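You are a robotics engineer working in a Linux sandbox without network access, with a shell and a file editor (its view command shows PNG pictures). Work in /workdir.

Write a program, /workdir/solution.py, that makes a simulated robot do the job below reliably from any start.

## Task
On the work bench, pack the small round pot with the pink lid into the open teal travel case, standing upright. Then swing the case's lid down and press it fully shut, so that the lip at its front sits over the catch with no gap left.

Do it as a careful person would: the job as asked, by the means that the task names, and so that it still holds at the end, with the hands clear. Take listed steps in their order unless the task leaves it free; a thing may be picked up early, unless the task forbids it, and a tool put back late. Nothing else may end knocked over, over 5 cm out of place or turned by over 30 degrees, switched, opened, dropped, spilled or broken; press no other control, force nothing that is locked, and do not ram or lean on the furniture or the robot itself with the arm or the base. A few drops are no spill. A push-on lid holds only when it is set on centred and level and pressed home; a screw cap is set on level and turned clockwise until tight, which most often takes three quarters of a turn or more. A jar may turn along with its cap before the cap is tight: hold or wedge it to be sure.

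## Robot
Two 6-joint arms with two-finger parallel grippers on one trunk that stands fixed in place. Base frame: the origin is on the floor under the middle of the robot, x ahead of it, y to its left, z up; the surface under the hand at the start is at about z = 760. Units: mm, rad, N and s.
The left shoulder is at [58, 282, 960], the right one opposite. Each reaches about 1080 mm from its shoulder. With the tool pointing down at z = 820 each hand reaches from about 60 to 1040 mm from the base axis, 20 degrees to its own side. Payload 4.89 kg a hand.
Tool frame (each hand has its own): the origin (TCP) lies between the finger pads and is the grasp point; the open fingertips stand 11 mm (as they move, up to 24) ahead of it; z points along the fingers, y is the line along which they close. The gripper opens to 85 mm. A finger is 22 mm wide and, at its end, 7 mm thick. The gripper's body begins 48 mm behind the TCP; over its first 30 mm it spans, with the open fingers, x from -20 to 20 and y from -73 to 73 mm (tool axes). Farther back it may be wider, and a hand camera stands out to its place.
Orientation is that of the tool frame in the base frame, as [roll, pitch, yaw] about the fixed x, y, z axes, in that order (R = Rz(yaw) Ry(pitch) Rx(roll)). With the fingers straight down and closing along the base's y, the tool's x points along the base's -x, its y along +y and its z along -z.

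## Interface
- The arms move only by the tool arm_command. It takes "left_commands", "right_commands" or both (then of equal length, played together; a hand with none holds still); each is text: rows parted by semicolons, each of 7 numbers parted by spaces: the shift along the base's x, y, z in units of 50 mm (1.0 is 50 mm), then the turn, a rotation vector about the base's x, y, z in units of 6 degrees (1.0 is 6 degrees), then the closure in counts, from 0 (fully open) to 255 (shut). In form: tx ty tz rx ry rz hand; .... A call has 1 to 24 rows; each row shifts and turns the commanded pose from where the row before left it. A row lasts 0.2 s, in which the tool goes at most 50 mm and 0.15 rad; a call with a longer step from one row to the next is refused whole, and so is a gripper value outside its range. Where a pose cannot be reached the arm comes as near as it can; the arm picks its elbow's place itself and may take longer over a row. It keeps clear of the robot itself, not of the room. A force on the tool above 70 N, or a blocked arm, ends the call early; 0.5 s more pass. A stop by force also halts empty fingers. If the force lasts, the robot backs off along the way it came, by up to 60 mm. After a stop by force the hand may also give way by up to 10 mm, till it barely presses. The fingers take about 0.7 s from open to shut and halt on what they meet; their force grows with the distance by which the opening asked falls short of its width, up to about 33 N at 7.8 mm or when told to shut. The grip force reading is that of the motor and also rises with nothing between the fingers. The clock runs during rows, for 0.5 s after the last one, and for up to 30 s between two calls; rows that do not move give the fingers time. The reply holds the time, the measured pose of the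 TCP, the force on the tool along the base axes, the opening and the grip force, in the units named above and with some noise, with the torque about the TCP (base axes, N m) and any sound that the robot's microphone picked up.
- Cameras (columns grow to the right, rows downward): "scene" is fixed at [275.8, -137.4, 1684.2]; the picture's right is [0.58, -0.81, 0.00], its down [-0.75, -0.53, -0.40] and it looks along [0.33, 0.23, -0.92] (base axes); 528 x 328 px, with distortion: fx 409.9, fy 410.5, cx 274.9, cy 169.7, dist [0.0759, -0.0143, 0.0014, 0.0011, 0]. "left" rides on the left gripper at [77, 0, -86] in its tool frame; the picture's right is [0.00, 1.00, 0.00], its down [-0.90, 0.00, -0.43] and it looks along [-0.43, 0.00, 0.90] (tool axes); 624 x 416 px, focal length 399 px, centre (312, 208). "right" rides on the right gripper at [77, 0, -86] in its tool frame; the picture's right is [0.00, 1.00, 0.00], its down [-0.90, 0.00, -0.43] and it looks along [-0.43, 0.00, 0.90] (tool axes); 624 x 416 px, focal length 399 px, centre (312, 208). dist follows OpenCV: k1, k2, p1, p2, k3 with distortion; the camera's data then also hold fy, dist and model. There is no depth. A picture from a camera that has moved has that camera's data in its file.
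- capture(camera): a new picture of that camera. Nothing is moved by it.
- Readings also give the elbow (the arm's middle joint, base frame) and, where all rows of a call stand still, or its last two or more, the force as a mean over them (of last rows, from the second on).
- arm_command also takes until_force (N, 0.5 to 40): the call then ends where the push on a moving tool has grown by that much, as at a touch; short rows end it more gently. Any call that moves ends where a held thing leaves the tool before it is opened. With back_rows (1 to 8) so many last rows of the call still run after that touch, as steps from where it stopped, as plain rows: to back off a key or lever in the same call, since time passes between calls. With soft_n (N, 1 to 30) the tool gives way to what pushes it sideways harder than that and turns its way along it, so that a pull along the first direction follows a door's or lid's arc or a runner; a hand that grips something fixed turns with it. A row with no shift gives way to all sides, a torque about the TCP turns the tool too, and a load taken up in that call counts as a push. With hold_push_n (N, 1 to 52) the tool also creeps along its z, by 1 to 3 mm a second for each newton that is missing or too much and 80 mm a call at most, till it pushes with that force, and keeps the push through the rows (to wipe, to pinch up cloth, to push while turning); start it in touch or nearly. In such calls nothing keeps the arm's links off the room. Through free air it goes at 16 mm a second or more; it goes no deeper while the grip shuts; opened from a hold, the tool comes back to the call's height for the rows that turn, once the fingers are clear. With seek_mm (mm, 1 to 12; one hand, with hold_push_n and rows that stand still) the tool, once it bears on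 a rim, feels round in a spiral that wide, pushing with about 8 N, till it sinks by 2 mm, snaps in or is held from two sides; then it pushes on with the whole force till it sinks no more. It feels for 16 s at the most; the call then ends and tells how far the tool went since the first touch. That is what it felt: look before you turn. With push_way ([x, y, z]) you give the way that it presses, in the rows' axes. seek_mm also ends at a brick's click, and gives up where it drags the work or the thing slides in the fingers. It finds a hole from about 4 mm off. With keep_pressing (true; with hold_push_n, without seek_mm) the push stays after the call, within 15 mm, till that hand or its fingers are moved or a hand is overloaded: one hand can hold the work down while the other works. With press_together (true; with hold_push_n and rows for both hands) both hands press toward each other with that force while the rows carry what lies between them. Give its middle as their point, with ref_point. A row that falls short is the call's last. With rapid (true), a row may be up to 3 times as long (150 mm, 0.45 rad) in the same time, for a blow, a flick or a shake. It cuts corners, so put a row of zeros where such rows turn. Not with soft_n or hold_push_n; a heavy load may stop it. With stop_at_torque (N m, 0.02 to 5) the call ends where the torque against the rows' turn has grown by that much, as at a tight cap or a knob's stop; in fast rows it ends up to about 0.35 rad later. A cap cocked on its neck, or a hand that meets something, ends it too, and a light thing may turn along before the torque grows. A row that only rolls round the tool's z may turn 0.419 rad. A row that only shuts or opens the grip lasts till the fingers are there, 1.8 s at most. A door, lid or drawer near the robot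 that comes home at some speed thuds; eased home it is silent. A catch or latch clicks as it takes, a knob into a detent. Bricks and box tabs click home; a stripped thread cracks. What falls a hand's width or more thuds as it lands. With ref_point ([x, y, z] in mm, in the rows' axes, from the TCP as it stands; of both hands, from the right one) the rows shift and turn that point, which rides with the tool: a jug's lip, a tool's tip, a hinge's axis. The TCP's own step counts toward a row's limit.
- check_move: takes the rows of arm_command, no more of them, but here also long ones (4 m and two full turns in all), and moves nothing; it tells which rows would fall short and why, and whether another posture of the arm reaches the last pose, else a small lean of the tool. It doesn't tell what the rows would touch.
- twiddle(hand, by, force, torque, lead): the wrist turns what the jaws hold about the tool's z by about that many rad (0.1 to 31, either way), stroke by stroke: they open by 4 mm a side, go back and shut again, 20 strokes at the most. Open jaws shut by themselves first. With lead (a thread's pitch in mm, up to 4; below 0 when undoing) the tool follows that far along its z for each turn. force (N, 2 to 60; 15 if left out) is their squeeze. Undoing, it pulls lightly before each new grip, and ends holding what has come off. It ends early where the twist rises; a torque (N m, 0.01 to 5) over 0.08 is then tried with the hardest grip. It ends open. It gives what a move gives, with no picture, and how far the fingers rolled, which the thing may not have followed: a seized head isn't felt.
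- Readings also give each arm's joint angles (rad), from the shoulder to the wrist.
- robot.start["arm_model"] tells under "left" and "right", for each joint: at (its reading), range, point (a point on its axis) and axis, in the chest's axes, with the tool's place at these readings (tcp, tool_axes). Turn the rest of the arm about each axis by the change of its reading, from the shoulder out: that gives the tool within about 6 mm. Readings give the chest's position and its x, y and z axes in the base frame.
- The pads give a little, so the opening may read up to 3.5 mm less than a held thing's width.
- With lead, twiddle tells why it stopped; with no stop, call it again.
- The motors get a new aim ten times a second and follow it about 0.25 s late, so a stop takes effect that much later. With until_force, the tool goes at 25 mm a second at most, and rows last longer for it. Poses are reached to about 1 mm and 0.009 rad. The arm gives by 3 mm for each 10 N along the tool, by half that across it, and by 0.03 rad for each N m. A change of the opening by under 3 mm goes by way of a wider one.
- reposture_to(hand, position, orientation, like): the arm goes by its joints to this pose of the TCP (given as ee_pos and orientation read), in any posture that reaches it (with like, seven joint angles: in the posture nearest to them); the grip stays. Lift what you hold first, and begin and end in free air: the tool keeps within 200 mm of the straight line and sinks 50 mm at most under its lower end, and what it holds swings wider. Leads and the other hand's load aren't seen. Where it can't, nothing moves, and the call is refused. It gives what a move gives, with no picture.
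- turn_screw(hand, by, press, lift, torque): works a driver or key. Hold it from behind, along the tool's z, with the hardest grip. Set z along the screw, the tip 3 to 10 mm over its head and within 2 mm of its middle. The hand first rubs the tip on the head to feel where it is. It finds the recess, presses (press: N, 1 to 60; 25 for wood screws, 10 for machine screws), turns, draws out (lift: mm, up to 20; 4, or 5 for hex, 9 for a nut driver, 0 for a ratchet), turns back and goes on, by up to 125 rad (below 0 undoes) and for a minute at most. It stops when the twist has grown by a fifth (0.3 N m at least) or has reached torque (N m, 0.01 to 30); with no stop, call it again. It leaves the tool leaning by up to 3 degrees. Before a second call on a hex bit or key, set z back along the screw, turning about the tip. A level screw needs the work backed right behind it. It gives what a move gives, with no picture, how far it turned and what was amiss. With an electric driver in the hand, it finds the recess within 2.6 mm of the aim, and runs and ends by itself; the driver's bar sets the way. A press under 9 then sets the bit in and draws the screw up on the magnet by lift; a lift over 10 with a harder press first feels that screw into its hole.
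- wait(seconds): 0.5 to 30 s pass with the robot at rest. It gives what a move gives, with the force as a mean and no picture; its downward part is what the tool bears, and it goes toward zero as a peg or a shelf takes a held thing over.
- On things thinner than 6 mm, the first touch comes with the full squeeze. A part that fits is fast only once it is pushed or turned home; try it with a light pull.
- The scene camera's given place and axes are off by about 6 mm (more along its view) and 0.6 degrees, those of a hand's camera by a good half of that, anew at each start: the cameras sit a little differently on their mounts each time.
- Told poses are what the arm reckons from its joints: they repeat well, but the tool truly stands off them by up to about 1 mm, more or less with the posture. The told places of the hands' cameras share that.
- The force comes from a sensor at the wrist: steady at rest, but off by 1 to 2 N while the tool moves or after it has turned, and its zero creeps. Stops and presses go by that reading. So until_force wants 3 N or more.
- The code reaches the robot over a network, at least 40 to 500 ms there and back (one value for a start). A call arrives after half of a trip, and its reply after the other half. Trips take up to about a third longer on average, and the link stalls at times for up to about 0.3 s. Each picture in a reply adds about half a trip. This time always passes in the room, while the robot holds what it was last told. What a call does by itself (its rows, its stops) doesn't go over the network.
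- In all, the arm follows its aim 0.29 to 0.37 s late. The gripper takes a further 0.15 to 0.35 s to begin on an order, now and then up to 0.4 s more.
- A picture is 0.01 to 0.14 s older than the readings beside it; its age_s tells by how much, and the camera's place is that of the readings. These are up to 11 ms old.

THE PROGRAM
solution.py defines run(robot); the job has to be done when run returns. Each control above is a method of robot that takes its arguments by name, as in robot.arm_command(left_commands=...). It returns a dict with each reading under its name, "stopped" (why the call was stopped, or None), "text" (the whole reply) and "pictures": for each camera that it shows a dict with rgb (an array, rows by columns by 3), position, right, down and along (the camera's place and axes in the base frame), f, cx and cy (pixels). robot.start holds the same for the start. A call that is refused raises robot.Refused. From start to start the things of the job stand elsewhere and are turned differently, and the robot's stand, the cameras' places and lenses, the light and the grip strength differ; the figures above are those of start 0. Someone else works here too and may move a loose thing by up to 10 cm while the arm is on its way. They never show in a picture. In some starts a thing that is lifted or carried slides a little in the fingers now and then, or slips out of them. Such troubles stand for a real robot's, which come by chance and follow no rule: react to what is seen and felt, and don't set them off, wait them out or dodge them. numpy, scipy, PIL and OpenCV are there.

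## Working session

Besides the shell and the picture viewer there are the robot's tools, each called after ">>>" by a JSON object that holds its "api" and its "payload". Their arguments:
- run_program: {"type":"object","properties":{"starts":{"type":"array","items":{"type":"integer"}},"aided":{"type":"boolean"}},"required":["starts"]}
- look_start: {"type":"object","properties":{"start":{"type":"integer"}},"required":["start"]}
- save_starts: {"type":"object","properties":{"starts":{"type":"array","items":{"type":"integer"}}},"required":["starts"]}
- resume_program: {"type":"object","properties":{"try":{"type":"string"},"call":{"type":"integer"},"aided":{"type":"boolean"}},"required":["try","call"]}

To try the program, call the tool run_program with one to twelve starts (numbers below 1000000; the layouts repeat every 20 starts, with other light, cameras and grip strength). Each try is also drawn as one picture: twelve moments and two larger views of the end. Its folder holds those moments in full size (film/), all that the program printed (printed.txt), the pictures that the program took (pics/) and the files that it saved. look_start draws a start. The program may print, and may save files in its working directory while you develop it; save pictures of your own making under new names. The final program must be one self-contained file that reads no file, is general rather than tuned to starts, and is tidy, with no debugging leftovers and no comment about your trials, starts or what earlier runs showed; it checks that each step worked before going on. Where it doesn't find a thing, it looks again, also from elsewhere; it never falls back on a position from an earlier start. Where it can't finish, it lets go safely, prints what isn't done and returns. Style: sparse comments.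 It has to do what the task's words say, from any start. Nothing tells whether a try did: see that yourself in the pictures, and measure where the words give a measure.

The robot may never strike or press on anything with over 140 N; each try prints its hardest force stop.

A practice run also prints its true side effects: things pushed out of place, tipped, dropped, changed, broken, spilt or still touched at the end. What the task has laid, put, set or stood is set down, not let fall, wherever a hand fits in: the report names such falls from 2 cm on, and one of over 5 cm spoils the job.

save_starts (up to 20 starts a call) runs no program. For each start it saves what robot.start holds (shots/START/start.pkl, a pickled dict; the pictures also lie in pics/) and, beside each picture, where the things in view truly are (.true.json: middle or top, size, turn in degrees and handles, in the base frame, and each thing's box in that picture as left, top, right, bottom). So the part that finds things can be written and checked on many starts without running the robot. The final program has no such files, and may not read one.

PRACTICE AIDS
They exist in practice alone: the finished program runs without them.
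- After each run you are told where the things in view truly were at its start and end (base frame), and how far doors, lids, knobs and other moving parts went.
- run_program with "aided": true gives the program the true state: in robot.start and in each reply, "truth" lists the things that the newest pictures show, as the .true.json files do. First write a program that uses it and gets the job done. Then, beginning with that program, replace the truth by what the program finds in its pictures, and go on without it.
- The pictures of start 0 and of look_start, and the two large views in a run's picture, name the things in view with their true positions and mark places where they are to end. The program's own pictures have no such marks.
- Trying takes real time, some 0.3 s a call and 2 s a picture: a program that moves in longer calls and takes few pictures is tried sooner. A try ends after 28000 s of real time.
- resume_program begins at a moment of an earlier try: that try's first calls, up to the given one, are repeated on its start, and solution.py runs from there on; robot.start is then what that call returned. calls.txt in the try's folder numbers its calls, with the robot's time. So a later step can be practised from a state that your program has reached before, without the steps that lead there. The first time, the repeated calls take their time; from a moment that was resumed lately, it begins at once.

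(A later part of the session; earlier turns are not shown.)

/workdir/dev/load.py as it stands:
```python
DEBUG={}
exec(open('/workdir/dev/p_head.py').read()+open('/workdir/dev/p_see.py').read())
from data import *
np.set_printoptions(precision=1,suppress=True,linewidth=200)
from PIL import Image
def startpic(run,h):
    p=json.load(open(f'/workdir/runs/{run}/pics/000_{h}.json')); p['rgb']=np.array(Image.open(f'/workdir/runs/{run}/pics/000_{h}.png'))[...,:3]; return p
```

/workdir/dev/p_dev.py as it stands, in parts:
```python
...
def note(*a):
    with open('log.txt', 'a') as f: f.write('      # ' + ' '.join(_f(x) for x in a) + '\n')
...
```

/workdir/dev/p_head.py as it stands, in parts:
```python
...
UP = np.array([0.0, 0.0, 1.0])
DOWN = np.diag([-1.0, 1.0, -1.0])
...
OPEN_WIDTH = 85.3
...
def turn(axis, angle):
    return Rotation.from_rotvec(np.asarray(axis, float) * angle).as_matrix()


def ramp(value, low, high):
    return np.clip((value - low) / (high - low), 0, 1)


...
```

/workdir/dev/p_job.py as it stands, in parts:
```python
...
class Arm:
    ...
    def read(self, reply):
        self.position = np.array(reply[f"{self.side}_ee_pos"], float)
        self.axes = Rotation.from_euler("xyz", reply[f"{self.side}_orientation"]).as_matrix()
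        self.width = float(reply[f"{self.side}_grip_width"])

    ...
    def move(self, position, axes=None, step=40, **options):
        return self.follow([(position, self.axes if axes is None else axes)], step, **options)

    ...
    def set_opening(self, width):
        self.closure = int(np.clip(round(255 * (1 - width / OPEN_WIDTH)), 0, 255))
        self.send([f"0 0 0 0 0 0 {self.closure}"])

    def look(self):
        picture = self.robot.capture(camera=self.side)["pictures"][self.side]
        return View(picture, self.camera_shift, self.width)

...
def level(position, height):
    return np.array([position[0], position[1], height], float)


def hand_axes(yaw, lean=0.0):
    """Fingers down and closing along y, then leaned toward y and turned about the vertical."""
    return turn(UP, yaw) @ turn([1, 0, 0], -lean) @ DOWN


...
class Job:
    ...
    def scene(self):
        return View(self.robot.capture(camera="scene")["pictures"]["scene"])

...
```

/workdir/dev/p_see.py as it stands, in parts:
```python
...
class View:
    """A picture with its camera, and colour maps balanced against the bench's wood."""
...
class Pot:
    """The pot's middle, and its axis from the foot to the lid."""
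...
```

>>> {"api": "run_program", "payload": {"starts": [111,112,113,114,115,116,117,118,119]}}

```text
start 111: the program ran to its end; ended at 100 s after 58 calls; force stops 0; side effects: none; picture: runs/011_start111/film.png
truly, at the start (base frame, mm): pink-lidded travel pot middle [436.0, 150.0, 777.0], turned 180.0 degrees; case top [496.0, -20.0, 764.0], turned 180.0 degrees; travel case lid middle [496.0, -107.0, 872.0], turned to 108.0 degrees (shut 0.0, open 108.0); large white pump head middle [632.0, 210.0, 992.0], slid to -0.0 (shut 0.0, open 14.0); large white pump top middle [635.0, 205.0, 869.0], turned -146.0 degrees; travel case snap lip middle [496.0, -122.0, 935.0], slid to -0.0 (shut 0.0, open 2.0); large white-topped pump bottle middle [635.0, 205.0, 858.0], turned -146.0 degrees; white spray button middle [620.0, 350.0, 871.0], slid to -0.0 (shut 0.0, open 5.0); clear spray cover middle [620.0, 350.0, 867.0], turned 165.0 degrees; white spray top middle [620.0, 350.0, 813.0], turned 165.0 degrees; pink pot lid middle [436.0, 150.0, 791.0], turned 180.0 degrees; small orange pump middle [625.0, 435.0, 871.0], slid to -0.0 (shut 0.0, open 6.0); small white-topped spray bottle middle [620.0, 350.0, 805.0], turned 165.0 degrees; orange pump top middle [620.0, 435.0, 812.0], turned 4.0 degrees; small orange-topped lotion bottle middle [620.0, 435.0, 805.0], turned 4.0 degrees; pink spray button middle [620.0, 520.0, 871.0], slid to -0.0 (shut 0.0, open 5.0)
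truly, at the end (base frame, mm): pink-lidded travel pot middle [495.0, -19.0, 781.0], turned 89.0 degrees; case top [496.0, -20.0, 764.0], turned 180.0 degrees; travel case lid middle [496.0, -19.0, 810.0], turned to -0.0 degrees (shut 0.0, open 108.0); large white pump head middle [632.0, 210.0, 992.0], slid to -0.0 (shut 0.0, open 14.0); white spray button middle [620.0, 350.0, 871.0], slid to -0.0 (shut 0.0, open 5.0); clear spray cover middle [620.0, 350.0, 867.0], turned 165.0 degrees; large white pump top middle [635.0, 205.0, 869.0], turned -146.0 degrees; white spray top middle [620.0, 350.0, 813.0], turned 165.0 degrees; small white-topped spray bottle middle [620.0, 350.0, 805.0], turned 165.0 degrees; small orange-topped lotion bottle middle [620.0, 435.0, 805.0], turned 4.0 degrees; large white-topped pump bottle middle [635.0, 205.0, 858.0], turned -146.0 degrees
truly, parts that move: travel case lid turns from 0 (shut) to 108 (open) degrees: 108 at the start, -0 to 108 on the way, -0 at the end; large white pump head slides from 0 (shut) to 14 (open) mm: -0 at the start, -0 to -0 on the way, -0 at the end; travel case snap lip slides from 0 (shut) to 2 (open) mm: -0 at the start, -0 to 0.2 on the way, 0 at the end; white spray button slides from 0 (shut) to 5 (open) mm: -0 at the start, -0 to -0 on the way, -0 at the end; small orange pump slides from 0 (shut) to 6 (open) mm: -0 at the start, -0 to -0 on the way, -0 at the end; pink spray button slides from 0 (shut) to 5 (open) mm: -0 at the start, -0 to -0 on the way, -0 at the end

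start 112: the program ran to its end; ended at 113 s after 60 calls; force stops 0; side effects: none; picture: runs/011_start112/film.png
truly, at the start (base frame, mm): pink-lidded travel pot middle [430.0, 186.0, 777.0], turned 180.0 degrees; case top [510.0, -65.0, 764.0], turned 171.0 degrees; travel case lid middle [497.0, -151.0, 872.0], turned to 108.0 degrees (shut 0.0, open 108.0); large white pump head middle [582.0, 210.0, 992.0], slid to -0.0 (shut 0.0, open 14.0); large white pump top middle [585.0, 205.0, 869.0], turned -146.0 degrees; travel case snap lip middle [495.0, -165.0, 935.0], slid to -0.0 (shut 0.0, open 2.0); large white-topped pump bottle middle [585.0, 205.0, 858.0], turned -146.0 degrees; white spray button middle [570.0, 350.0, 871.0], slid to -0.0 (shut 0.0, open 5.0); clear spray cover middle [570.0, 350.0, 867.0], turned 165.0 degrees; blue cleaning cloth middle [592.0, -262.0, 763.0], its own corners [[488.0, -164.0, 763.0], [492.0, -361.0, 763.0], [691.0, -357.0, 763.0], [686.0, -160.0, 764.0]], 100% lying open; white spray top middle [570.0, 350.0, 813.0], turned 165.0 degrees; sponge middle [820.0, -250.0, 776.0]; pink pot lid middle [430.0, 186.0, 791.0], turned 180.0 degrees; green screw cap middle [840.0, 210.0, 930.0], turned -90.0 degrees; small orange pump middle [575.0, 435.0, 871.0], slid to -0.0 (shut 0.0, open 6.0); small white-topped spray bottle middle [570.0, 350.0, 805.0], turned 165.0 degrees
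truly, at the end (base frame, mm): pink-lidded travel pot middle [507.0, -69.0, 781.0], turned 82.0 degrees; case top [510.0, -66.0, 764.0], turned 172.0 degrees; travel case lid middle [510.0, -64.0, 810.0], turned to -0.0 degrees (shut 0.0, open 108.0); large white pump head middle [582.0, 210.0, 992.0], slid to -0.0 (shut 0.0, open 14.0); large white pump top middle [585.0, 205.0, 869.0], turned -146.0 degrees; white spray top middle [570.0, 350.0, 813.0], turned 165.0 degrees; pink spray top middle [570.0, 520.0, 813.0], turned -170.0 degrees; small white-topped spray bottle middle [570.0, 350.0, 805.0], turned 165.0 degrees; small orange-topped lotion bottle middle [570.0, 435.0, 805.0], turned 4.0 degrees; large white-topped pump bottle middle [585.0, 205.0, 858.0], turned -146.0 degrees; small pink-topped spray bottle middle [570.0, 520.0, 805.0], turned -170.0 degrees; blue cleaning cloth middle [592.0, -262.0, 763.0], its own corners [[488.0, -164.0, 763.0], [492.0, -361.0, 763.0], [691.0, -357.0, 763.0], [686.0, -160.0, 764.0]], 100% lying open
truly, parts that move: travel case lid turns from 0 (shut) to 108 (open) degrees: 108 at the start, -0 to 108 on the way, -0 at the end; large white pump head slides from 0 (shut) to 14 (open) mm: -0 at the start, -0 to -0 on the way, -0 at the end; travel case snap lip slides from 0 (shut) to 2 (open) mm: -0 at the start, -0 to 0.4 on the way, 0 at the end; white spray button slides from 0 (shut) to 5 (open) mm: -0 at the start, -0 to -0 on the way, -0 at the end; small orange pump slides from 0 (shut) to 6 (open) mm: -0 at the start, -0 to -0 on the way, -0 at the end; pink spray button slides from 0 (shut) to 5 (open) mm: -0 at the start, -0 to -0 on the way, -0 at the end

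start 113: the program ran to its end; ended at 116 s after 58 calls; force stops 0; side effects: none; picture: runs/011_start113/film.png
truly, at the start (base frame, mm): pink-lidded travel pot middle [480.0, 172.0, 777.0], turned 180.0 degrees; case top [540.0, 2.0, 764.0], turned 180.0 degrees; travel case lid middle [540.0, -85.0, 872.0], turned to 108.0 degrees (shut 0.0, open 108.0); large white pump head middle [632.0, 260.0, 992.0], slid to -0.0 (shut 0.0, open 14.0); travel case snap lip middle [540.0, -100.0, 935.0], slid to -0.0 (shut 0.0, open 2.0); large white pump top middle [635.0, 255.0, 869.0], turned -146.0 degrees; white spray button middle [620.0, 400.0, 871.0], slid to -0.0 (shut 0.0, open 5.0); clear spray cover middle [620.0, 400.0, 867.0], turned 165.0 degrees; small orange pump middle [626.0, 485.0, 871.0], slid to -0.0 (shut 0.0, open 6.0); white spray top middle [620.0, 400.0, 813.0], turned 165.0 degrees; large white-topped pump bottle middle [635.0, 255.0, 858.0], turned -146.0 degrees; orange pump top middle [620.0, 485.0, 812.0], turned 4.0 degrees; pink spray button middle [620.0, 570.0, 871.0], slid to -0.0 (shut 0.0, open 5.0); clear spray cover middle [620.0, 570.0, 867.0], turned -170.0 degrees; small white-topped spray bottle middle [620.0, 400.0, 805.0], turned 165.0 degrees; pink spray top middle [620.0, 570.0, 813.0], turned -170.0 degrees
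truly, at the end (base frame, mm): pink-lidded travel pot middle [537.0, 2.0, 781.0], turned 89.0 degrees; case top [540.0, 2.0, 764.0], turned -180.0 degrees; travel case lid middle [540.0, 3.0, 810.0], turned to -0.0 degrees (shut 0.0, open 108.0); large white pump head middle [632.0, 260.0, 992.0], slid to -0.0 (shut 0.0, open 14.0); large white pump top middle [635.0, 255.0, 869.0], turned -146.0 degrees; white spray button middle [620.0, 400.0, 871.0], slid to -0.0 (shut 0.0, open 5.0); clear spray cover middle [620.0, 400.0, 867.0], turned 165.0 degrees; small orange pump middle [626.0, 485.0, 871.0], slid to -0.0 (shut 0.0, open 6.0); white spray top middle [620.0, 400.0, 813.0], turned 165.0 degrees; orange pump top middle [620.0, 485.0, 812.0], turned 4.0 degrees; large white-topped pump bottle middle [635.0, 255.0, 858.0], turned -146.0 degrees; small white-topped spray bottle middle [620.0, 400.0, 805.0], turned 165.0 degrees; small orange-topped lotion bottle middle [620.0, 485.0, 805.0], turned 4.0 degrees; small pink-topped spray bottle middle [620.0, 570.0, 805.0], turned -170.0 degrees
truly, parts that move: travel case lid turns from 0 (shut) to 108 (open) degrees: 108 at the start, -0 to 108 on the way, -0 at the end; large white pump head slides from 0 (shut) to 14 (open) mm: -0 at the start, -0 to -0 on the way, -0 at the end; travel case snap lip slides from 0 (shut) to 2 (open) mm: -0 at the start, -0 to 0.5 on the way, 0 at the end; white spray button slides from 0 (shut) to 5 (open) mm: -0 at the start, -0 to -0 on the way, -0 at the end; small orange pump slides from 0 (shut) to 6 (open) mm: -0 at the start, -0 to -0 on the way, -0 at the end; pink spray button slides from 0 (shut) to 5 (open) mm: -0 at the start, -0 to -0 on the way, -0 at the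 end

start 114: the program ran to its end; ended at 91 s after 58 calls; force stops 0; side effects: none; picture: runs/011_start114/film.png
truly, at the start (base frame, mm): pink-lidded travel pot middle [430.0, 117.0, 777.0], turned 180.0 degrees; case top [490.0, -53.0, 764.0], turned -180.0 degrees; travel case lid middle [490.0, -140.0, 872.0], turned to 108.0 degrees (shut 0.0, open 108.0); large white pump head middle [581.0, 210.0, 992.0], slid to -0.0 (shut 0.0, open 14.0); large white pump top middle [585.0, 205.0, 869.0], turned -146.0 degrees; large white-topped pump bottle middle [585.0, 205.0, 858.0], turned -146.0 degrees; white spray button middle [570.0, 350.0, 871.0], slid to -0.0 (shut 0.0, open 5.0); clear spray cover middle [570.0, 350.0, 867.0], turned 165.0 degrees; green screw cap middle [840.0, 210.0, 930.0], turned -90.0 degrees; white spray top middle [570.0, 350.0, 813.0], turned 165.0 degrees; white screw cap middle [850.0, 330.0, 930.0], turned -96.0 degrees; travel case snap lip middle [490.0, -154.0, 935.0], slid to -0.0 (shut 0.0, open 2.0); small orange pump middle [575.0, 435.0, 871.0], slid to -0.0 (shut 0.0, open 6.0); small white-topped spray bottle middle [570.0, 350.0, 805.0], turned 165.0 degrees; sanitiser refill bottle middle [840.0, 210.0, 848.0], turned -90.0 degrees; orange pump top middle [570.0, 435.0, 812.0], turned 4.0 degrees
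truly, at the end (base frame, mm): pink-lidded travel pot middle [489.0, -57.0, 781.0], turned 90.0 degrees; case top [490.0, -53.0, 764.0], turned -180.0 degrees; travel case lid middle [490.0, -52.0, 810.0], turned to -0.0 degrees (shut 0.0, open 108.0); large white pump head middle [581.0, 210.0, 992.0], slid to -0.0 (shut 0.0, open 14.0); white spray button middle [570.0, 350.0, 871.0], slid to -0.0 (shut 0.0, open 5.0); clear spray cover middle [570.0, 350.0, 867.0], turned 165.0 degrees; small orange pump middle [575.0, 435.0, 871.0], slid to -0.0 (shut 0.0, open 6.0); large white pump top middle [585.0, 205.0, 869.0], turned -146.0 degrees; white spray top middle [570.0, 350.0, 813.0], turned 165.0 degrees; orange pump top middle [570.0, 435.0, 812.0], turned 4.0 degrees; small white-topped spray bottle middle [570.0, 350.0, 805.0], turned 165.0 degrees; small orange-topped lotion bottle middle [570.0, 435.0, 805.0], turned 4.0 degrees; large white-topped pump bottle middle [585.0, 205.0, 858.0], turned -146.0 degrees; small pink-topped spray bottle middle [570.0, 520.0, 805.0], turned -170.0 degrees; blue cleaning cloth middle [593.0, -262.0, 763.0], its own corners [[488.0, -164.0, 763.0], [492.0, -361.0, 763.0], [691.0, -357.0, 763.0], [686.0, -160.0, 764.0]], 100% lying open
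truly, parts that move: travel case lid turns from 0 (shut) to 108 (open) degrees: 108 at the start, -0 to 108 on the way, -0 at the end; large white pump head slides from 0 (shut) to 14 (open) mm: -0 at the start, -0 to -0 on the way, -0 at the end; white spray button slides from 0 (shut) to 5 (open) mm: -0 at the start, -0 to -0 on the way, -0 at the end; travel case snap lip slides from 0 (shut) to 2 (open) mm: -0 at the start, -0 to 0.3 on the way, 0 at the end; small orange pump slides from 0 (shut) to 6 (open) mm: -0 at the start, -0 to -0 on the way, -0 at the end; pink spray button slides from 0 (shut) to 5 (open) mm: -0 at the start, -0 to -0 on the way, -0 at the end

start 115: the program ran to its end; ended at 96 s after 58 calls; force stops 0; side effects: none; picture: runs/011_start115/film.png
truly, at the start (base frame, mm): pink-lidded travel pot middle [530.0, 189.0, 777.0], turned 180.0 degrees; case top [590.0, 19.0, 764.0], turned 180.0 degrees; travel case lid middle [590.0, -68.0, 872.0], turned to 108.0 degrees (shut 0.0, open 108.0); travel case snap lip middle [590.0, -83.0, 935.0], slid to -0.0 (shut 0.0, open 2.0); large white pump head middle [682.0, 210.0, 992.0], slid to -0.0 (shut 0.0, open 14.0); large white pump top middle [685.0, 205.0, 869.0], turned -146.0 degrees; white spray button middle [670.0, 350.0, 871.0], slid to -0.0 (shut 0.0, open 5.0); clear spray cover middle [670.0, 350.0, 867.0], turned 165.0 degrees; large white-topped pump bottle middle [685.0, 205.0, 858.0], turned -146.0 degrees; travel case middle [590.0, 19.0, 784.0], turned 180.0 degrees; white spray top middle [670.0, 350.0, 813.0], turned 165.0 degrees; pink pot lid middle [530.0, 189.0, 791.0], turned 180.0 degrees; small orange pump middle [675.0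, 435.0, 871.0], slid to -0.0 (shut 0.0, open 6.0); blue cleaning cloth middle [692.0, -262.0, 763.0], its own corners [[588.0, -164.0, 763.0], [592.0, -361.0, 763.0], [791.0, -357.0, 763.0], [786.0, -160.0, 764.0]], 100% lying open; orange pump top middle [670.0, 435.0, 812.0], turned 4.0 degrees; small white-topped spray bottle middle [670.0, 350.0, 805.0], turned 165.0 degrees
truly, at the end (base frame, mm): pink-lidded travel pot middle [590.0, 23.0, 781.0], turned 90.0 degrees; case top [590.0, 19.0, 764.0], turned -180.0 degrees; travel case lid middle [590.0, 20.0, 810.0], turned to -0.0 degrees (shut 0.0, open 108.0); large white pump head middle [682.0, 210.0, 992.0], slid to -0.0 (shut 0.0, open 14.0); white spray button middle [670.0, 350.0, 871.0], slid to -0.0 (shut 0.0, open 5.0); clear spray cover middle [670.0, 350.0, 867.0], turned 165.0 degrees; small orange pump middle [675.0, 435.0, 871.0], slid to -0.0 (shut 0.0, open 6.0); large white pump top middle [685.0, 205.0, 869.0], turned -146.0 degrees; white spray top middle [670.0, 350.0, 813.0], turned 165.0 degrees; orange pump top middle [670.0, 435.0, 812.0], turned 4.0 degrees; pink spray button middle [670.0, 520.0, 871.0], slid to -0.0 (shut 0.0, open 5.0); clear spray cover middle [670.0, 520.0, 867.0], turned -170.0 degrees; pink spray top middle [670.0, 520.0, 813.0], turned -170.0 degrees; small white-topped spray bottle middle [670.0, 350.0, 805.0], turned 165.0 degrees; small orange-topped lotion bottle middle [670.0, 435.0, 805.0], turned 4.0 degrees; large white-topped pump bottle middle [685.0, 205.0, 858.0], turned -146.0 degrees
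truly, parts that move: travel case lid turns from 0 (shut) to 108 (open) degrees: 108 at the start, -0 to 108 on the way, -0 at the end; travel case snap lip slides from 0 (shut) to 2 (open) mm: -0 at the start, -0 to 0.4 on the way, 0 at the end; large white pump head slides from 0 (shut) to 14 (open) mm: -0 at the start, -0 to -0 on the way, -0 at the end; white spray button slides from 0 (shut) to 5 (open) mm: -0 at the start, -0 to -0 on the way, -0 at the end; small orange pump slides from 0 (shut) to 6 (open) mm: -0 at the start, -0 to -0 on the way, -0 at the end; pink spray button slides from 0 (shut) to 5 (open) mm: -0 at the start, -0 to -0 on the way, -0 at the end

start 116: the program ran to its end; ended at 98 s after 58 calls; force stops 0; side effects: none; picture: runs/011_start116/film.png
truly, at the start (base frame, mm): pink-lidded travel pot middle [463.0, 100.0, 777.0], turned 180.0 degrees; case top [504.0, -58.0, 764.0], turned 177.0 degrees; travel case lid middle [499.0, -145.0, 872.0], turned to 108.0 degrees (shut 0.0, open 108.0); large white pump head middle [582.0, 160.0, 992.0], slid to -0.0 (shut 0.0, open 14.0); travel case snap lip middle [498.0, -159.0, 935.0], slid to -0.0 (shut 0.0, open 2.0); large white pump top middle [585.0, 155.0, 869.0], turned -146.0 degrees; white spray button middle [570.0, 300.0, 871.0], slid to -0.0 (shut 0.0, open 5.0); clear spray cover middle [570.0, 300.0, 867.0], turned 165.0 degrees; large white-topped pump bottle middle [585.0, 155.0, 858.0], turned -146.0 degrees; white spray top middle [570.0, 300.0, 813.0], turned 165.0 degrees; small orange pump middle [575.0, 385.0, 871.0], slid to -0.0 (shut 0.0, open 6.0); orange pump top middle [570.0, 385.0, 812.0], turned 4.0 degrees; small white-topped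 spray bottle middle [570.0, 300.0, 805.0], turned 165.0 degrees; pink pot lid middle [463.0, 100.0, 791.0], turned 180.0 degrees; green screw cap middle [840.0, 160.0, 930.0], turned -90.0 degrees; pink spray button middle [570.0, 470.0, 871.0], slid to -0.0 (shut 0.0, open 5.0)
truly, at the end (base frame, mm): pink-lidded travel pot middle [506.0, -57.0, 781.0], turned 86.0 degrees; case top [504.0, -58.0, 764.0], turned 177.0 degrees; travel case lid middle [504.0, -57.0, 810.0], turned to -0.0 degrees (shut 0.0, open 108.0); small orange pump middle [575.0, 385.0, 871.0], slid to -0.0 (shut 0.0, open 6.0); large white pump head middle [582.0, 160.0, 992.0], slid to -0.0 (shut 0.0, open 14.0); white spray button middle [570.0, 300.0, 871.0], slid to -0.0 (shut 0.0, open 5.0); clear spray cover middle [570.0, 300.0, 867.0], turned 165.0 degrees; pink spray button middle [570.0, 470.0, 871.0], slid to -0.0 (shut 0.0, open 5.0); clear spray cover middle [570.0, 470.0, 867.0], turned -170.0 degrees; orange pump top middle [570.0, 385.0, 812.0], turned 4.0 degrees; white spray top middle [570.0, 300.0, 813.0], turned 165.0 degrees; pink spray top middle [570.0, 470.0, 813.0], turned -170.0 degrees; large white pump top middle [585.0, 155.0, 869.0], turned -146.0 degrees; small orange-topped lotion bottle middle [570.0, 385.0, 805.0], turned 4.0 degrees; small white-topped spray bottle middle [570.0, 300.0, 805.0], turned 165.0 degrees; small pink-topped spray bottle middle [570.0, 470.0, 805.0], turned -170.0 degrees
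truly, parts that move: travel case lid turns from 0 (shut) to 108 (open) degrees: 108 at the start, -0 to 108 on the way, -0 at the end; large white pump head slides from 0 (shut) to 14 (open) mm: -0 at the start, -0 to -0 on the way, -0 at the end; travel case snap lip slides from 0 (shut) to 2 (open) mm: -0 at the start, -0 to 0.4 on the way, 0 at the end; white spray button slides from 0 (shut) to 5 (open) mm: -0 at the start, -0 to -0 on the way, -0 at the end; small orange pump slides from 0 (shut) to 6 (open) mm: -0 at the start, -0 to -0 on the way, -0 at the end; pink spray button slides from 0 (shut) to 5 (open) mm: -0 at the start, -0 to -0 on the way, -0 at the end

start 117: the program ran to its end; ended at 104 s after 58 calls; force stops 0; side effects: none; picture: runs/011_start117/film.png
truly, at the start (base frame, mm): case top [540.0, 21.0, 764.0], turned 180.0 degrees; travel case lid middle [540.0, -66.0, 872.0], turned to 108.0 degrees (shut 0.0, open 108.0); travel case snap lip middle [540.0, -81.0, 935.0], slid to -0.0 (shut 0.0, open 2.0); large white pump head middle [632.0, 210.0, 992.0], slid to -0.0 (shut 0.0, open 14.0); small orange pump middle [625.0, 435.0, 871.0], slid to -0.0 (shut 0.0, open 6.0); white spray button middle [620.0, 350.0, 871.0], slid to -0.0 (shut 0.0, open 5.0); clear spray cover middle [620.0, 350.0, 867.0], turned 165.0 degrees; pink spray button middle [620.0, 520.0, 871.0], slid to -0.0 (shut 0.0, open 5.0); clear spray cover middle [620.0, 520.0, 867.0], turned -170.0 degrees; orange pump top middle [620.0, 435.0, 812.0], turned 4.0 degrees; white spray top middle [620.0, 350.0, 813.0], turned 165.0 degrees; large white pump top middle [635.0, 205.0, 869.0], turned -146.0 degrees; pink spray top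 middle [620.0, 520.0, 813.0], turned -170.0 degrees; small orange-topped lotion bottle middle [620.0, 435.0, 805.0], turned 4.0 degrees; small white-topped spray bottle middle [620.0, 350.0, 805.0], turned 165.0 degrees; blue cleaning cloth middle [642.0, -262.0, 763.0], its own corners [[538.0, -164.0, 763.0], [542.0, -361.0, 763.0], [741.0, -357.0, 763.0], [736.0, -160.0, 764.0]], 100% lying open
truly, at the end (base frame, mm): pink-lidded travel pot middle [536.0, 18.0, 781.0], turned 89.0 degrees; case top [540.0, 21.0, 764.0], turned -180.0 degrees; travel case lid middle [540.0, 22.0, 810.0], turned to -0.0 degrees (shut 0.0, open 108.0); large white pump head middle [632.0, 210.0, 992.0], slid to -0.0 (shut 0.0, open 14.0); white spray button middle [620.0, 350.0, 871.0], slid to -0.0 (shut 0.0, open 5.0); clear spray cover middle [620.0, 350.0, 867.0], turned 165.0 degrees; small orange pump middle [625.0, 435.0, 871.0], slid to -0.0 (shut 0.0, open 6.0); large white pump top middle [635.0, 205.0, 869.0], turned -146.0 degrees; white spray top middle [620.0, 350.0, 813.0], turned 165.0 degrees; orange pump top middle [620.0, 435.0, 812.0], turned 4.0 degrees; pink spray button middle [620.0, 520.0, 871.0], slid to -0.0 (shut 0.0, open 5.0); clear spray cover middle [620.0, 520.0, 867.0], turned -170.0 degrees; pink spray top middle [620.0, 520.0, 813.0], turned -170.0 degrees; small white-topped spray bottle middle [620.0, 350.0, 805.0], turned 165.0 degrees; small orange-topped lotion bottle middle [620.0, 435.0, 805.0], turned 4.0 degrees; large white-topped pump bottle middle [635.0, 205.0, 858.0], turned -146.0 degrees
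truly, parts that move: travel case lid turns from 0 (shut) to 108 (open) degrees: 108 at the start, -0 to 108 on the way, -0 at the end; travel case snap lip slides from 0 (shut) to 2 (open) mm: -0 at the start, -0 to 0.5 on the way, 0 at the end; large white pump head slides from 0 (shut) to 14 (open) mm: -0 at the start, -0 to -0 on the way, -0 at the end; small orange pump slides from 0 (shut) to 6 (open) mm: -0 at the start, -0 to -0 on the way, -0 at the end; white spray button slides from 0 (shut) to 5 (open) mm: -0 at the start, -0 to -0 on the way, -0 at the end; pink spray button slides from 0 (shut) to 5 (open) mm: -0 at the start, -0 to -0 on the way, -0 at the end

start 118: the program ran to its end; ended at 99 s after 59 calls; force stops 0; side effects: none; picture: runs/011_start118/film.png
truly, at the start (base frame, mm): pink-lidded travel pot middle [430.0, 115.0, 777.0], turned 180.0 degrees; case top [490.0, -55.0, 764.0], turned 180.0 degrees; travel case lid middle [490.0, -142.0, 872.0], turned to 108.0 degrees (shut 0.0, open 108.0); large white pump head middle [582.0, 210.0, 992.0], slid to -0.0 (shut 0.0, open 14.0); large white pump top middle [585.0, 205.0, 869.0], turned -146.0 degrees; travel case snap lip middle [490.0, -157.0, 935.0], slid to -0.0 (shut 0.0, open 2.0); large white-topped pump bottle middle [585.0, 205.0, 858.0], turned -146.0 degrees; white spray button middle [570.0, 350.0, 871.0], slid to -0.0 (shut 0.0, open 5.0); clear spray cover middle [570.0, 350.0, 867.0], turned 165.0 degrees; white spray top middle [570.0, 350.0, 813.0], turned 165.0 degrees; pink pot lid middle [430.0, 115.0, 791.0], turned 180.0 degrees; green screw cap middle [840.0, 210.0, 930.0], turned -90.0 degrees; small white-topped spray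 bottle middle [570.0, 350.0, 805.0], turned 165.0 degrees; small orange pump middle [575.0, 435.0, 871.0], slid to -0.0 (shut 0.0, open 6.0); blue cleaning cloth middle [592.0, -262.0, 763.0], its own corners [[488.0, -164.0, 763.0], [492.0, -361.0, 763.0], [691.0, -357.0, 763.0], [686.0, -160.0, 764.0]], 100% lying open; white screw cap middle [850.0, 330.0, 930.0], turned -96.0 degrees
truly, at the end (base frame, mm): pink-lidded travel pot middle [489.0, -55.0, 781.0], turned 90.0 degrees; case top [490.0, -55.0, 764.0], turned -180.0 degrees; travel case lid middle [490.0, -54.0, 810.0], turned to -0.0 degrees (shut 0.0, open 108.0); large white pump head middle [582.0, 210.0, 992.0], slid to -0.0 (shut 0.0, open 14.0); white spray button middle [570.0, 350.0, 871.0], slid to -0.0 (shut 0.0, open 5.0); small orange pump middle [575.0, 435.0, 871.0], slid to -0.0 (shut 0.0, open 6.0); large white pump top middle [585.0, 205.0, 869.0], turned -146.0 degrees; white spray top middle [570.0, 350.0, 813.0], turned 165.0 degrees; orange pump top middle [570.0, 435.0, 812.0], turned 4.0 degrees; pink spray button middle [570.0, 520.0, 871.0], slid to -0.0 (shut 0.0, open 5.0); clear spray cover middle [570.0, 520.0, 867.0], turned -170.0 degrees; pink spray top middle [570.0, 520.0, 813.0], turned -170.0 degrees; small white-topped spray bottle middle [570.0, 350.0, 805.0], turned 165.0 degrees; small orange-topped lotion bottle middle [570.0, 435.0, 805.0], turned 4.0 degrees; large white-topped pump bottle middle [585.0, 205.0, 858.0], turned -146.0 degrees; small pink-topped spray bottle middle [570.0, 520.0, 805.0], turned -170.0 degrees
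truly, parts that move: travel case lid turns from 0 (shut) to 108 (open) degrees: 108 at the start, -0 to 108 on the way, -0 at the end; large white pump head slides from 0 (shut) to 14 (open) mm: -0 at the start, -0 to -0 on the way, -0 at the end; travel case snap lip slides from 0 (shut) to 2 (open) mm: -0 at the start, -0 to 0.2 on the way, 0 at the end; white spray button slides from 0 (shut) to 5 (open) mm: -0 at the start, -0 to -0 on the way, -0 at the end; small orange pump slides from 0 (shut) to 6 (open) mm: -0 at the start, -0 to -0 on the way, -0 at the end; pink spray button slides from 0 (shut) to 5 (open) mm: -0 at the start, -0 to -0 on the way, -0 at the end

start 119: the program ran to its end; ended at 95 s after 58 calls; force stops 0; side effects: none; picture: runs/011_start119/film.png
truly, at the start (base frame, mm): case top [377.0, -52.0, 764.0], turned 172.0 degrees; travel case lid middle [365.0, -138.0, 872.0], turned to 108.0 degrees (shut 0.0, open 108.0); large white pump head middle [632.0, 160.0, 992.0], slid to -0.0 (shut 0.0, open 14.0); large white pump top middle [635.0, 155.0, 869.0], turned -146.0 degrees; travel case snap lip middle [363.0, -153.0, 935.0], slid to -0.0 (shut 0.0, open 2.0); large white-topped pump bottle middle [635.0, 155.0, 858.0], turned -146.0 degrees; white spray button middle [620.0, 300.0, 871.0], slid to -0.0 (shut 0.0, open 5.0); clear spray cover middle [620.0, 300.0, 867.0], turned 165.0 degrees; white spray top middle [620.0, 300.0, 813.0], turned 165.0 degrees; small orange pump middle [625.0, 385.0, 871.0], slid to -0.0 (shut 0.0, open 6.0); small white-topped spray bottle middle [620.0, 300.0, 805.0], turned 165.0 degrees; orange pump top middle [620.0, 385.0, 812.0], turned 4.0 degrees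; blue cleaning cloth middle [642.0, -312.0, 763.0], its own corners [[538.0, -214.0, 763.0], [542.0, -411.0, 763.0], [741.0, -407.0, 763.0], [736.0, -210.0, 764.0]], 100% lying open; small orange-topped lotion bottle middle [620.0, 385.0, 805.0], turned 4.0 degrees; pink pot lid middle [298.0, 100.0, 791.0], turned 180.0 degrees; travel case middle [377.0, -52.0, 784.0], turned 172.0 degrees
truly, at the end (base frame, mm): pink-lidded travel pot middle [377.0, -52.0, 781.0], turned 82.0 degrees; case top [377.0, -52.0, 764.0], turned 172.0 degrees; travel case lid middle [378.0, -51.0, 810.0], turned to -0.0 degrees (shut 0.0, open 108.0); small orange pump middle [625.0, 385.0, 871.0], slid to -0.0 (shut 0.0, open 6.0); large white pump head middle [632.0, 160.0, 992.0], slid to -0.0 (shut 0.0, open 14.0); orange pump top middle [620.0, 385.0, 812.0], turned 4.0 degrees; white spray top middle [620.0, 300.0, 813.0], turned 165.0 degrees; pink spray top middle [620.0, 470.0, 813.0], turned -170.0 degrees; large white pump top middle [635.0, 155.0, 869.0], turned -146.0 degrees; white pot lid middle [568.0, 470.0, 791.0], turned 180.0 degrees; small orange-topped lotion bottle middle [620.0, 385.0, 805.0], turned 4.0 degrees; small white-topped spray bottle middle [620.0, 300.0, 805.0], turned 165.0 degrees; small pink-topped spray bottle middle [620.0, 470.0, 805.0], turned -170.0 degrees; white-lidded travel pot middle [568.0, 470.0, 777.0], turned 180.0 degrees; large white-topped pump bottle middle [635.0, 155.0, 858.0], turned -146.0 degrees; blue cleaning cloth middle [642.0, -312.0, 763.0], its own corners [[538.0, -214.0, 763.0], [542.0, -411.0, 763.0], [741.0, -407.0, 763.0], [736.0, -210.0, 764.0]], 100% lying open
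truly, parts that move: travel case lid turns from 0 (shut) to 108 (open) degrees: 108 at the start, -0 to 108 on the way, -0 at the end; large white pump head slides from 0 (shut) to 14 (open) mm: -0 at the start, -0 to -0 on the way, -0 at the end; travel case snap lip slides from 0 (shut) to 2 (open) mm: -0 at the start, -0 to 0.5 on the way, 0 at the end; white spray button slides from 0 (shut) to 5 (open) mm: -0 at the start, -0 to -0 on the way, -0 at the end; small orange pump slides from 0 (shut) to 6 (open) mm: -0 at the start, -0 to -0 on the way, -0 at the end; pink spray button slides from 0 (shut) to 5 (open) mm: -0 at the start, -0 to -0 on the way, -0 at the end
```

```bash
cd /workdir; cat > dev/brief.sh <<'E'
for d in "$@"; do f=$d/log.txt; echo "${d##*start}: $(grep '# pot' $f | sed 's/.*# pot \([0-9]*\)[.0]* (*\(\[[^]]*\]\).*/\1\2/; s/, 778.0//' | sed -n '1p;$p' | tr '\n' ' ') $(grep '# touch' $f | awk '{print $NF}' | tr '\n' ' ') $(grep 'uf4 STOP' $f | cut -c1-34) $(grep -c HEARD $f)"; done
E
bash dev/brief.sh runs/011_*; sed -n 18,44p runs/011_start118/log.txt | cut -c1-140
```

```text
111: 1080[434.4, 150.9] 788[436.0, 150.3]  836.60 836.60 836.70 836.70  26 [37.3] l [496.4, -18.4, 792.3]  0
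112: 1080[429.6, 185.8] 788[428.3, 185.8]  839.40 835.80 835.80 835.90  28 [44.7] l [506.8, -67.7, 792.0]  1
113: 1080[479.9, 172.2] 788[479.5, 171.3]  835.90 835.90 835.70 835.90  26 [44.3] l [537.1, 2.1, 792.1] F[ 1
114: 1080[431.2, 119.3] 788[427.7, 118.0]  836.40 836.30 836.50 836.30  26 [33.0] l [489.9, -55.0, 792.4]  1
115: 1080[530.5, 188.4] 788[527.9, 189.7]  836.20 836.10 836.10 836.10  26 [34.5] l [589.8, 24.8, 791.7] F 1
116: 1080[462.1, 98.1] 788[462.5, 100.4]  836.10 836.10 836.20 836.30  26 [35.7] l [506.3, -57.0, 792.2]  0
117: 1080[479.1, 188.8] 788[479.4, 190.3]  836.30 836.00 836.00 836.40  26 [39.1] l [536.4, 18.1, 792.0] F 1
118: 1080[430.5, 116.7] 788[429.6, 116.0]  837.30 837.20 837.30 837.00  27 [37.3] l [489.2, -55.4, 792.8]  1
119: 1080[298.2, 100.0] 788[297.0, 100.0]  836.10 836.30 836.40 836.30  26 [35.0] l [376.6, -51.1, 792.2]  1
      # pot 850 (([430.7, 116.1, 778.0], 0.19))
15 [16.6] l [430.6, 116.4, 849.4] F[-0.4, -0.4, 0.0] w72.4
16 [19.9] l [430.6, 115.6, 788.2] F[0.0, -0.1, 0.1] w72.4 uf5
17 [None] capture left
      # pot 788.00 (([429.6, 116.0, 778.0], 0.19))
18 [22.4] l [430.8, 115.7, 788.4] F[-0.1, 0.2, 0.2] w44.0
19 [24.2] l [429.9, 116.0, 852.7] F[-0.4, 0.1, -0.5] w44.0
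20 [None] capture right
      # case [489.07, -54.05, -0.01, 1.89]
21 [28.4] l [459.8, 30.1, 853.0] F[-0.1, 0.0, -2.6] w44.0
22 [None] capture right
      # case [488.79, -56.08, -0.01, 1.88]
23 [30.7] l [488.9, -55.1, 853.1] F[0.3, -0.1, -2.6] w44.0
24 [None] capture right
25 [None] capture scene
      # case [489.69, -60.15, -0.0, 1.92]
26 [34.4] l [489.1, -55.1, 809.8] F[0.4, -0.8, 0.1] w44.0 uf4
27 [37.3] l [489.2, -55.4, 792.8] F[0.0, -0.5, 0.9] w44.0 uf4 STOP stopped in row 11 (left hand): the force on the tool changed by as much a
28 [38.7] l [489.2, -55.4, 792.8] F[-0.4, -0.2, 0.4] w57.6
      # placed True
29 [40.5] l [489.0, -55.0, 959.7] F[-0.3, -0.4, -0.4] w57.6
30 [42.1] l [488.9, -55.1, 959.6] F[-0.3, -0.2, 0.0] w85.2
31 [None] capture left
32 [47.1] l [420.0, 379.4, 1130.1] F[-0.5, 0.2, 2.1] w85.2
33 [50.9] r [394.7, -79.4, 1082.6] F[0.2, -0.9, 0.3] w85.2
34 [None] capture right
      # inspect [488.82, -54.88, 0.0, 1.89]
```

```bash
cd /workdir/dev; cat > t_wood.py <<'E'
from load import *
rows=[]
for f in ['009_start100/v008_left.pkl','011_start116/v008_left.pkl','011_start115/v001_scene.pkl']:
    p=pickle.load(open('/workdir/runs/'+f,'rb'))['pic']; v=View(p,width=85 if 'left' in f else None)
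    a=p['rgb'][...,::-1]; b=(np.dstack([v.teal+v.cloth,v.wood,v.pink]).clip(0,1)*255).astype(np.uint8)
    c=np.dstack([(ramp(-v.blue,0.2,0.8)*255).astype(np.uint8)]*3)
    rows.append(np.hstack([cv2.resize(x,(450,300)) for x in (a,b,c)]))
cv2.imwrite('m.png',np.vstack(rows))
E
python3 t_wood.py; python3 - <<'E'
import pickle
d=pickle.load(open('/workdir/shots/0/start.pkl','rb'))
print([ (j['at'],j['range']) for j in d['arm_model']['left']['joints']] if 'joints' in d['arm_model']['left'] else d['arm_model']['left'])
E
```

```text
{'at': [0.01396, 0.11764, 0.0, 1.5399, 1.65824, 1.57045, 0.01379], 'range': [[-2.96706, 2.96706], [-1.65806, 1.95477], [0.0, 0.0], [0.03491, 2.86234], [-1.15192, 4.76475], [-2.96706, 2.96706], [-3.05433, 3.05433]], 'point': [[60.0, 420.0, 0.0], [58.1, 282.0, 0.0], [58.1, 282.0, 0.0], [109.8, 412.3, 422.1], [500.2, 406.9, 388.1], [498.5, 279.9, 388.1], [598.5, 278.4, 288.2]], 'axis': [[0.0, 0.0, -1.0], [0.014, 0.9999, 0.0], [0.0, 0.0, 0.0], [0.014, 0.9999, 0.0], [-0.014, -0.9999, 0.0], [0.9999, -0.014, 0.0007], [-0.0007, 0.0003, 1.0]], 'slides': [False, False, False, False, False, False, False], 'tcp': [598.6, 278.4, 146.1], 'tool_axes': [[-1.0, 0.0002, -0.0007], [0.0002, 1.0, -0.0003], [0.0007, -0.0003, -1.0]]}
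```

View /workdir/dev/m.png

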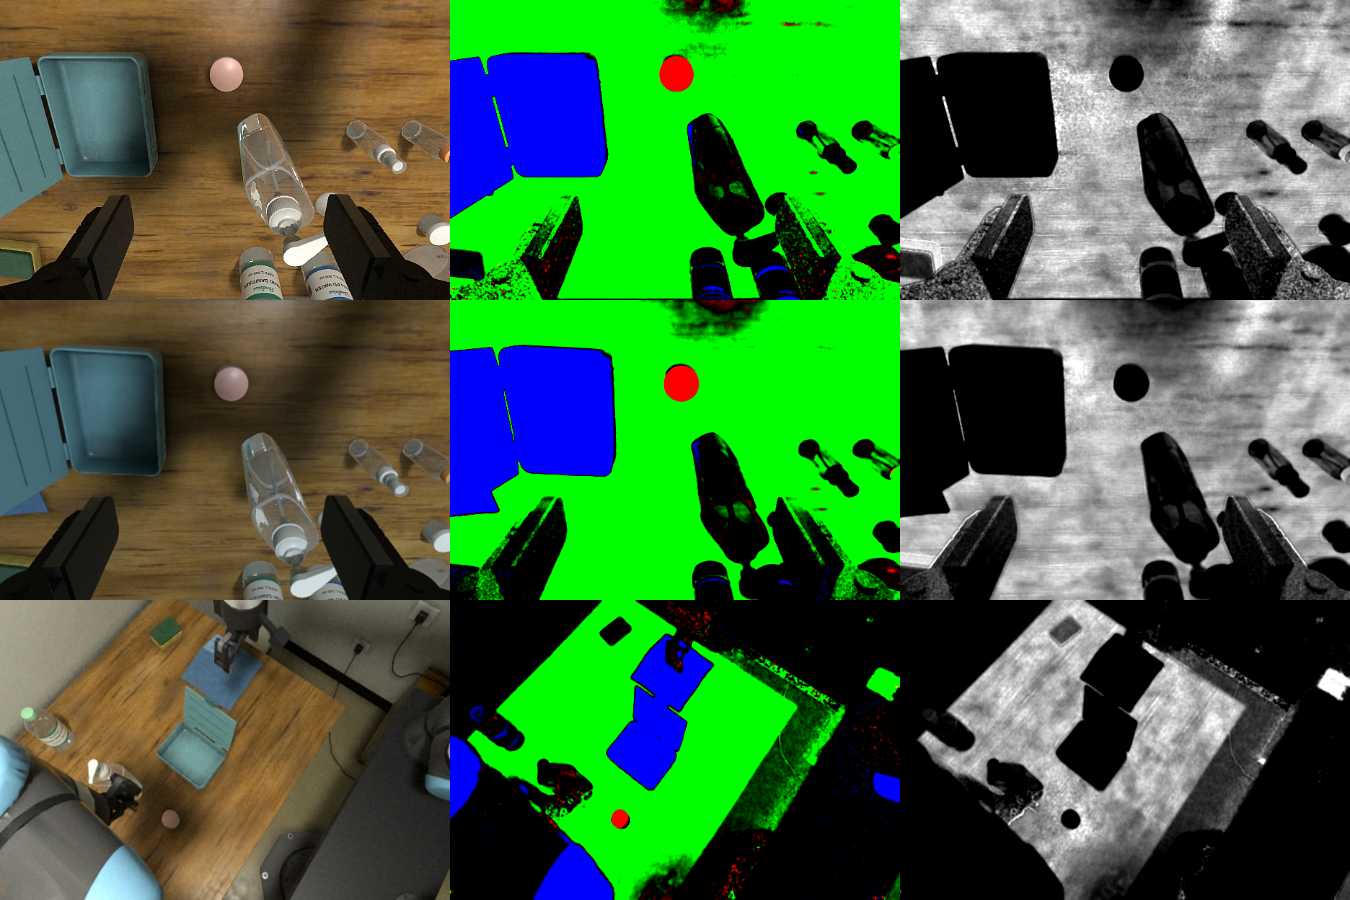

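```bash
cd /workdir/dev; cat > x_tip.py <<'E'


def tpot(job):
    r = job.robot.capture(camera='left'); T = {x['name']: x for x in r['truth']}
    if 'pink-lidded travel pot' not in T or 'pink pot lid' not in T: note('names', list(T)); 
    a, b = np.array(T['pink-lidded travel pot']['centre']), np.array(T['pink pot lid']['centre'])
    ax = (b - a) / np.linalg.norm(b - a); note('TRUTH', a, b, T['pink pot lid'])
    return Pot(b - 13 * ax, ax)

def tipped(yaw, b): return hand_axes(yaw) @ turn([0, 1, 0], b)

def views(job, p, yaws=(0.0, 0.9)):
    h = job.left
    h.set_opening(OPEN_WIDTH)
    for yaw in yaws:
        h.move(level(p, 1080), hand_axes(yaw)); h.look()
        h.move(level(p, 950)); pot = tpot(job); p = pot.middle
        h.move(level(p, 855)); h.look()
    return pot

def grab(job, pot, yaw):
    h = job.left
    h.move(level(pot.middle, 900), hand_axes(yaw)); h.set_opening(62)
    h.move(level(pot.middle, pot.middle[2] + 7), until_force=5); h.look(); h.set_opening(0)
    h.move(level(h.position, 853), step=15)

def put(job, spot, axes):
    h = job.left
    h.move(level(spot, 853), axes, step=25)
    h.move(level(spot, 780), step=3, until_force=4)
    h.set_opening(62); h.move(h.position + UP * 80)
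    h.move(level(spot, 950), DOWN)

def run(robot):
    job = Job.__new__(Job); job.robot = robot
    for s in ('left', 'right'):
        a = Arm.__new__(Arm); a.robot, a.side, a.closure, a.camera_shift = robot, s, 255 * (s == 'left'), np.zeros(3); a.read(robot.start); setattr(job, s, a)
    h = job.left; spot = np.array([420, 170, 0.]); case = np.array([591, -20, 0.])
    T = tipped(np.pi / 2, 1.08); note('axes', T[:, 0], T[:, 2])
    put(job, spot, T); pot = views(job, spot); job.scene()
    yaw = lambda v: np.arctan2(-v[1], -v[0])
    grab(job, pot, yaw(-pot.axis)); put(job, spot, T); pot = views(job, spot); job.scene()
    grab(job, pot, 0); put(job, case + [20, 10, 0], hand_axes(-np.pi / 2)); pot = views(job, case, (-1.57, -0.6)); job.right.look()
    grab(job, pot, -np.pi / 2); put(job, spot, T); pot = views(job, spot, (0,))
    grab(job, pot, yaw(pot.axis)); put(job, case + [-15, 0, 0], hand_axes(-np.pi / 2 + 0.3)); pot = views(job, case, (-1.57, -0.6)); job.right.look()
    grab(job, pot, yaw(pot.axis)); put(job, spot, T); pot = views(job, spot, (0,))
E
cat p_head.py p_see.py p_job.py x_tip.py p_dev.py > ../solution.py
```

```text
(no output)
```

>>> {"api": "resume_program", "payload": {"try": "009_start100", "call": 19, "aided": true}}

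```text
start 100: the program ran to its end; ended at 244 s after 135 calls; force stops 0; side effects: none; picture: runs/012_start100/film.png
truly, at the start (base frame, mm): pink-lidded travel pot middle [531.0, 150.0, 777.0], turned 180.0 degrees; case top [591.0, -20.0, 764.0], turned 180.0 degrees; travel case lid middle [591.0, -107.0, 872.0], turned to 108.0 degrees (shut 0.0, open 108.0); travel case snap lip middle [591.0, -122.0, 935.0], slid to -0.0 (shut 0.0, open 2.0); large white pump head middle [632.0, 210.0, 992.0], slid to -0.0 (shut 0.0, open 14.0); large white pump top middle [635.0, 205.0, 869.0], turned -146.0 degrees; white spray button middle [620.0, 350.0, 871.0], slid to -0.0 (shut 0.0, open 5.0); clear spray cover middle [620.0, 350.0, 867.0], turned 165.0 degrees; large white-topped pump bottle middle [635.0, 205.0, 858.0], turned -146.0 degrees; white spray top middle [620.0, 350.0, 813.0], turned 165.0 degrees; travel case middle [591.0, -20.0, 784.0], turned 180.0 degrees; blue cleaning cloth middle [642.0, -262.0, 763.0], its own corners [[538.0, -164.0, 763.0], [542.0, -361.0, 763.0], [741.0, -357.0, 763.0], [736.0, -160.0, 764.0]], 100% lying open; pink pot lid middle [531.0, 150.0, 791.0], turned 180.0 degrees; small orange pump middle [625.0, 435.0, 871.0], slid to -0.0 (shut 0.0, open 6.0); small white-topped spray bottle middle [620.0, 350.0, 805.0], turned 165.0 degrees; orange pump top middle [620.0, 435.0, 812.0], turned 4.0 degrees
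truly, at the end (base frame, mm): pink-lidded travel pot middle [421.0, 174.0, 777.0], turned -165.0 degrees; case top [591.0, -20.0, 764.0], turned -180.0 degrees; travel case lid middle [591.0, -107.0, 872.0], turned to 108.0 degrees (shut 0.0, open 108.0); pink pot lid middle [421.0, 174.0, 791.0], turned -165.0 degrees; large white-topped pump bottle middle [633.0, 206.0, 858.0], turned -150.0 degrees; large white pump top middle [633.0, 206.0, 869.0], turned -150.0 degrees; large white pump head middle [630.0, 212.0, 992.0], slid to -0.0 (shut 0.0, open 14.0); white spray top middle [620.0, 350.0, 813.0], turned 165.0 degrees; clear spray cover middle [620.0, 350.0, 867.0], turned 165.0 degrees; white spray button middle [620.0, 350.0, 871.0], slid to -0.0 (shut 0.0, open 5.0); travel case middle [591.0, -20.0, 784.0], turned -180.0 degrees; small white-topped spray bottle middle [620.0, 350.0, 805.0], turned 165.0 degrees; travel case snap lip middle [591.0, -122.0, 935.0], slid to -0.0 (shut 0.0, open 2.0); orange pump top middle [620.0, 435.0, 812.0], turned 4.0 degrees; small orange pump middle [625.0, 435.0, 871.0], slid to -0.0 (shut 0.0, open 6.0); small orange-topped lotion bottle middle [620.0, 435.0, 805.0], turned 4.0 degrees
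truly, parts that move: travel case lid turns from 0 (shut) to 108 (open) degrees: 108 at the start, 108 to 108 on the way, 108 at the end; travel case snap lip slides from 0 (shut) to 2 (open) mm: -0 at the start, -0 to -0 on the way, -0 at the end; large white pump head slides from 0 (shut) to 14 (open) mm: -0 at the start, -0 to -0 on the way, -0 at the end; white spray button slides from 0 (shut) to 5 (open) mm: -0 at the start, -0 to -0 on the way, -0 at the end; small orange pump slides from 0 (shut) to 6 (open) mm: -0 at the start, -0 to -0 on the way, -0 at the end; pink spray button slides from 0 (shut) to 5 (open) mm: -0 at the start, -0 to -0 on the way, -0 at the end
```

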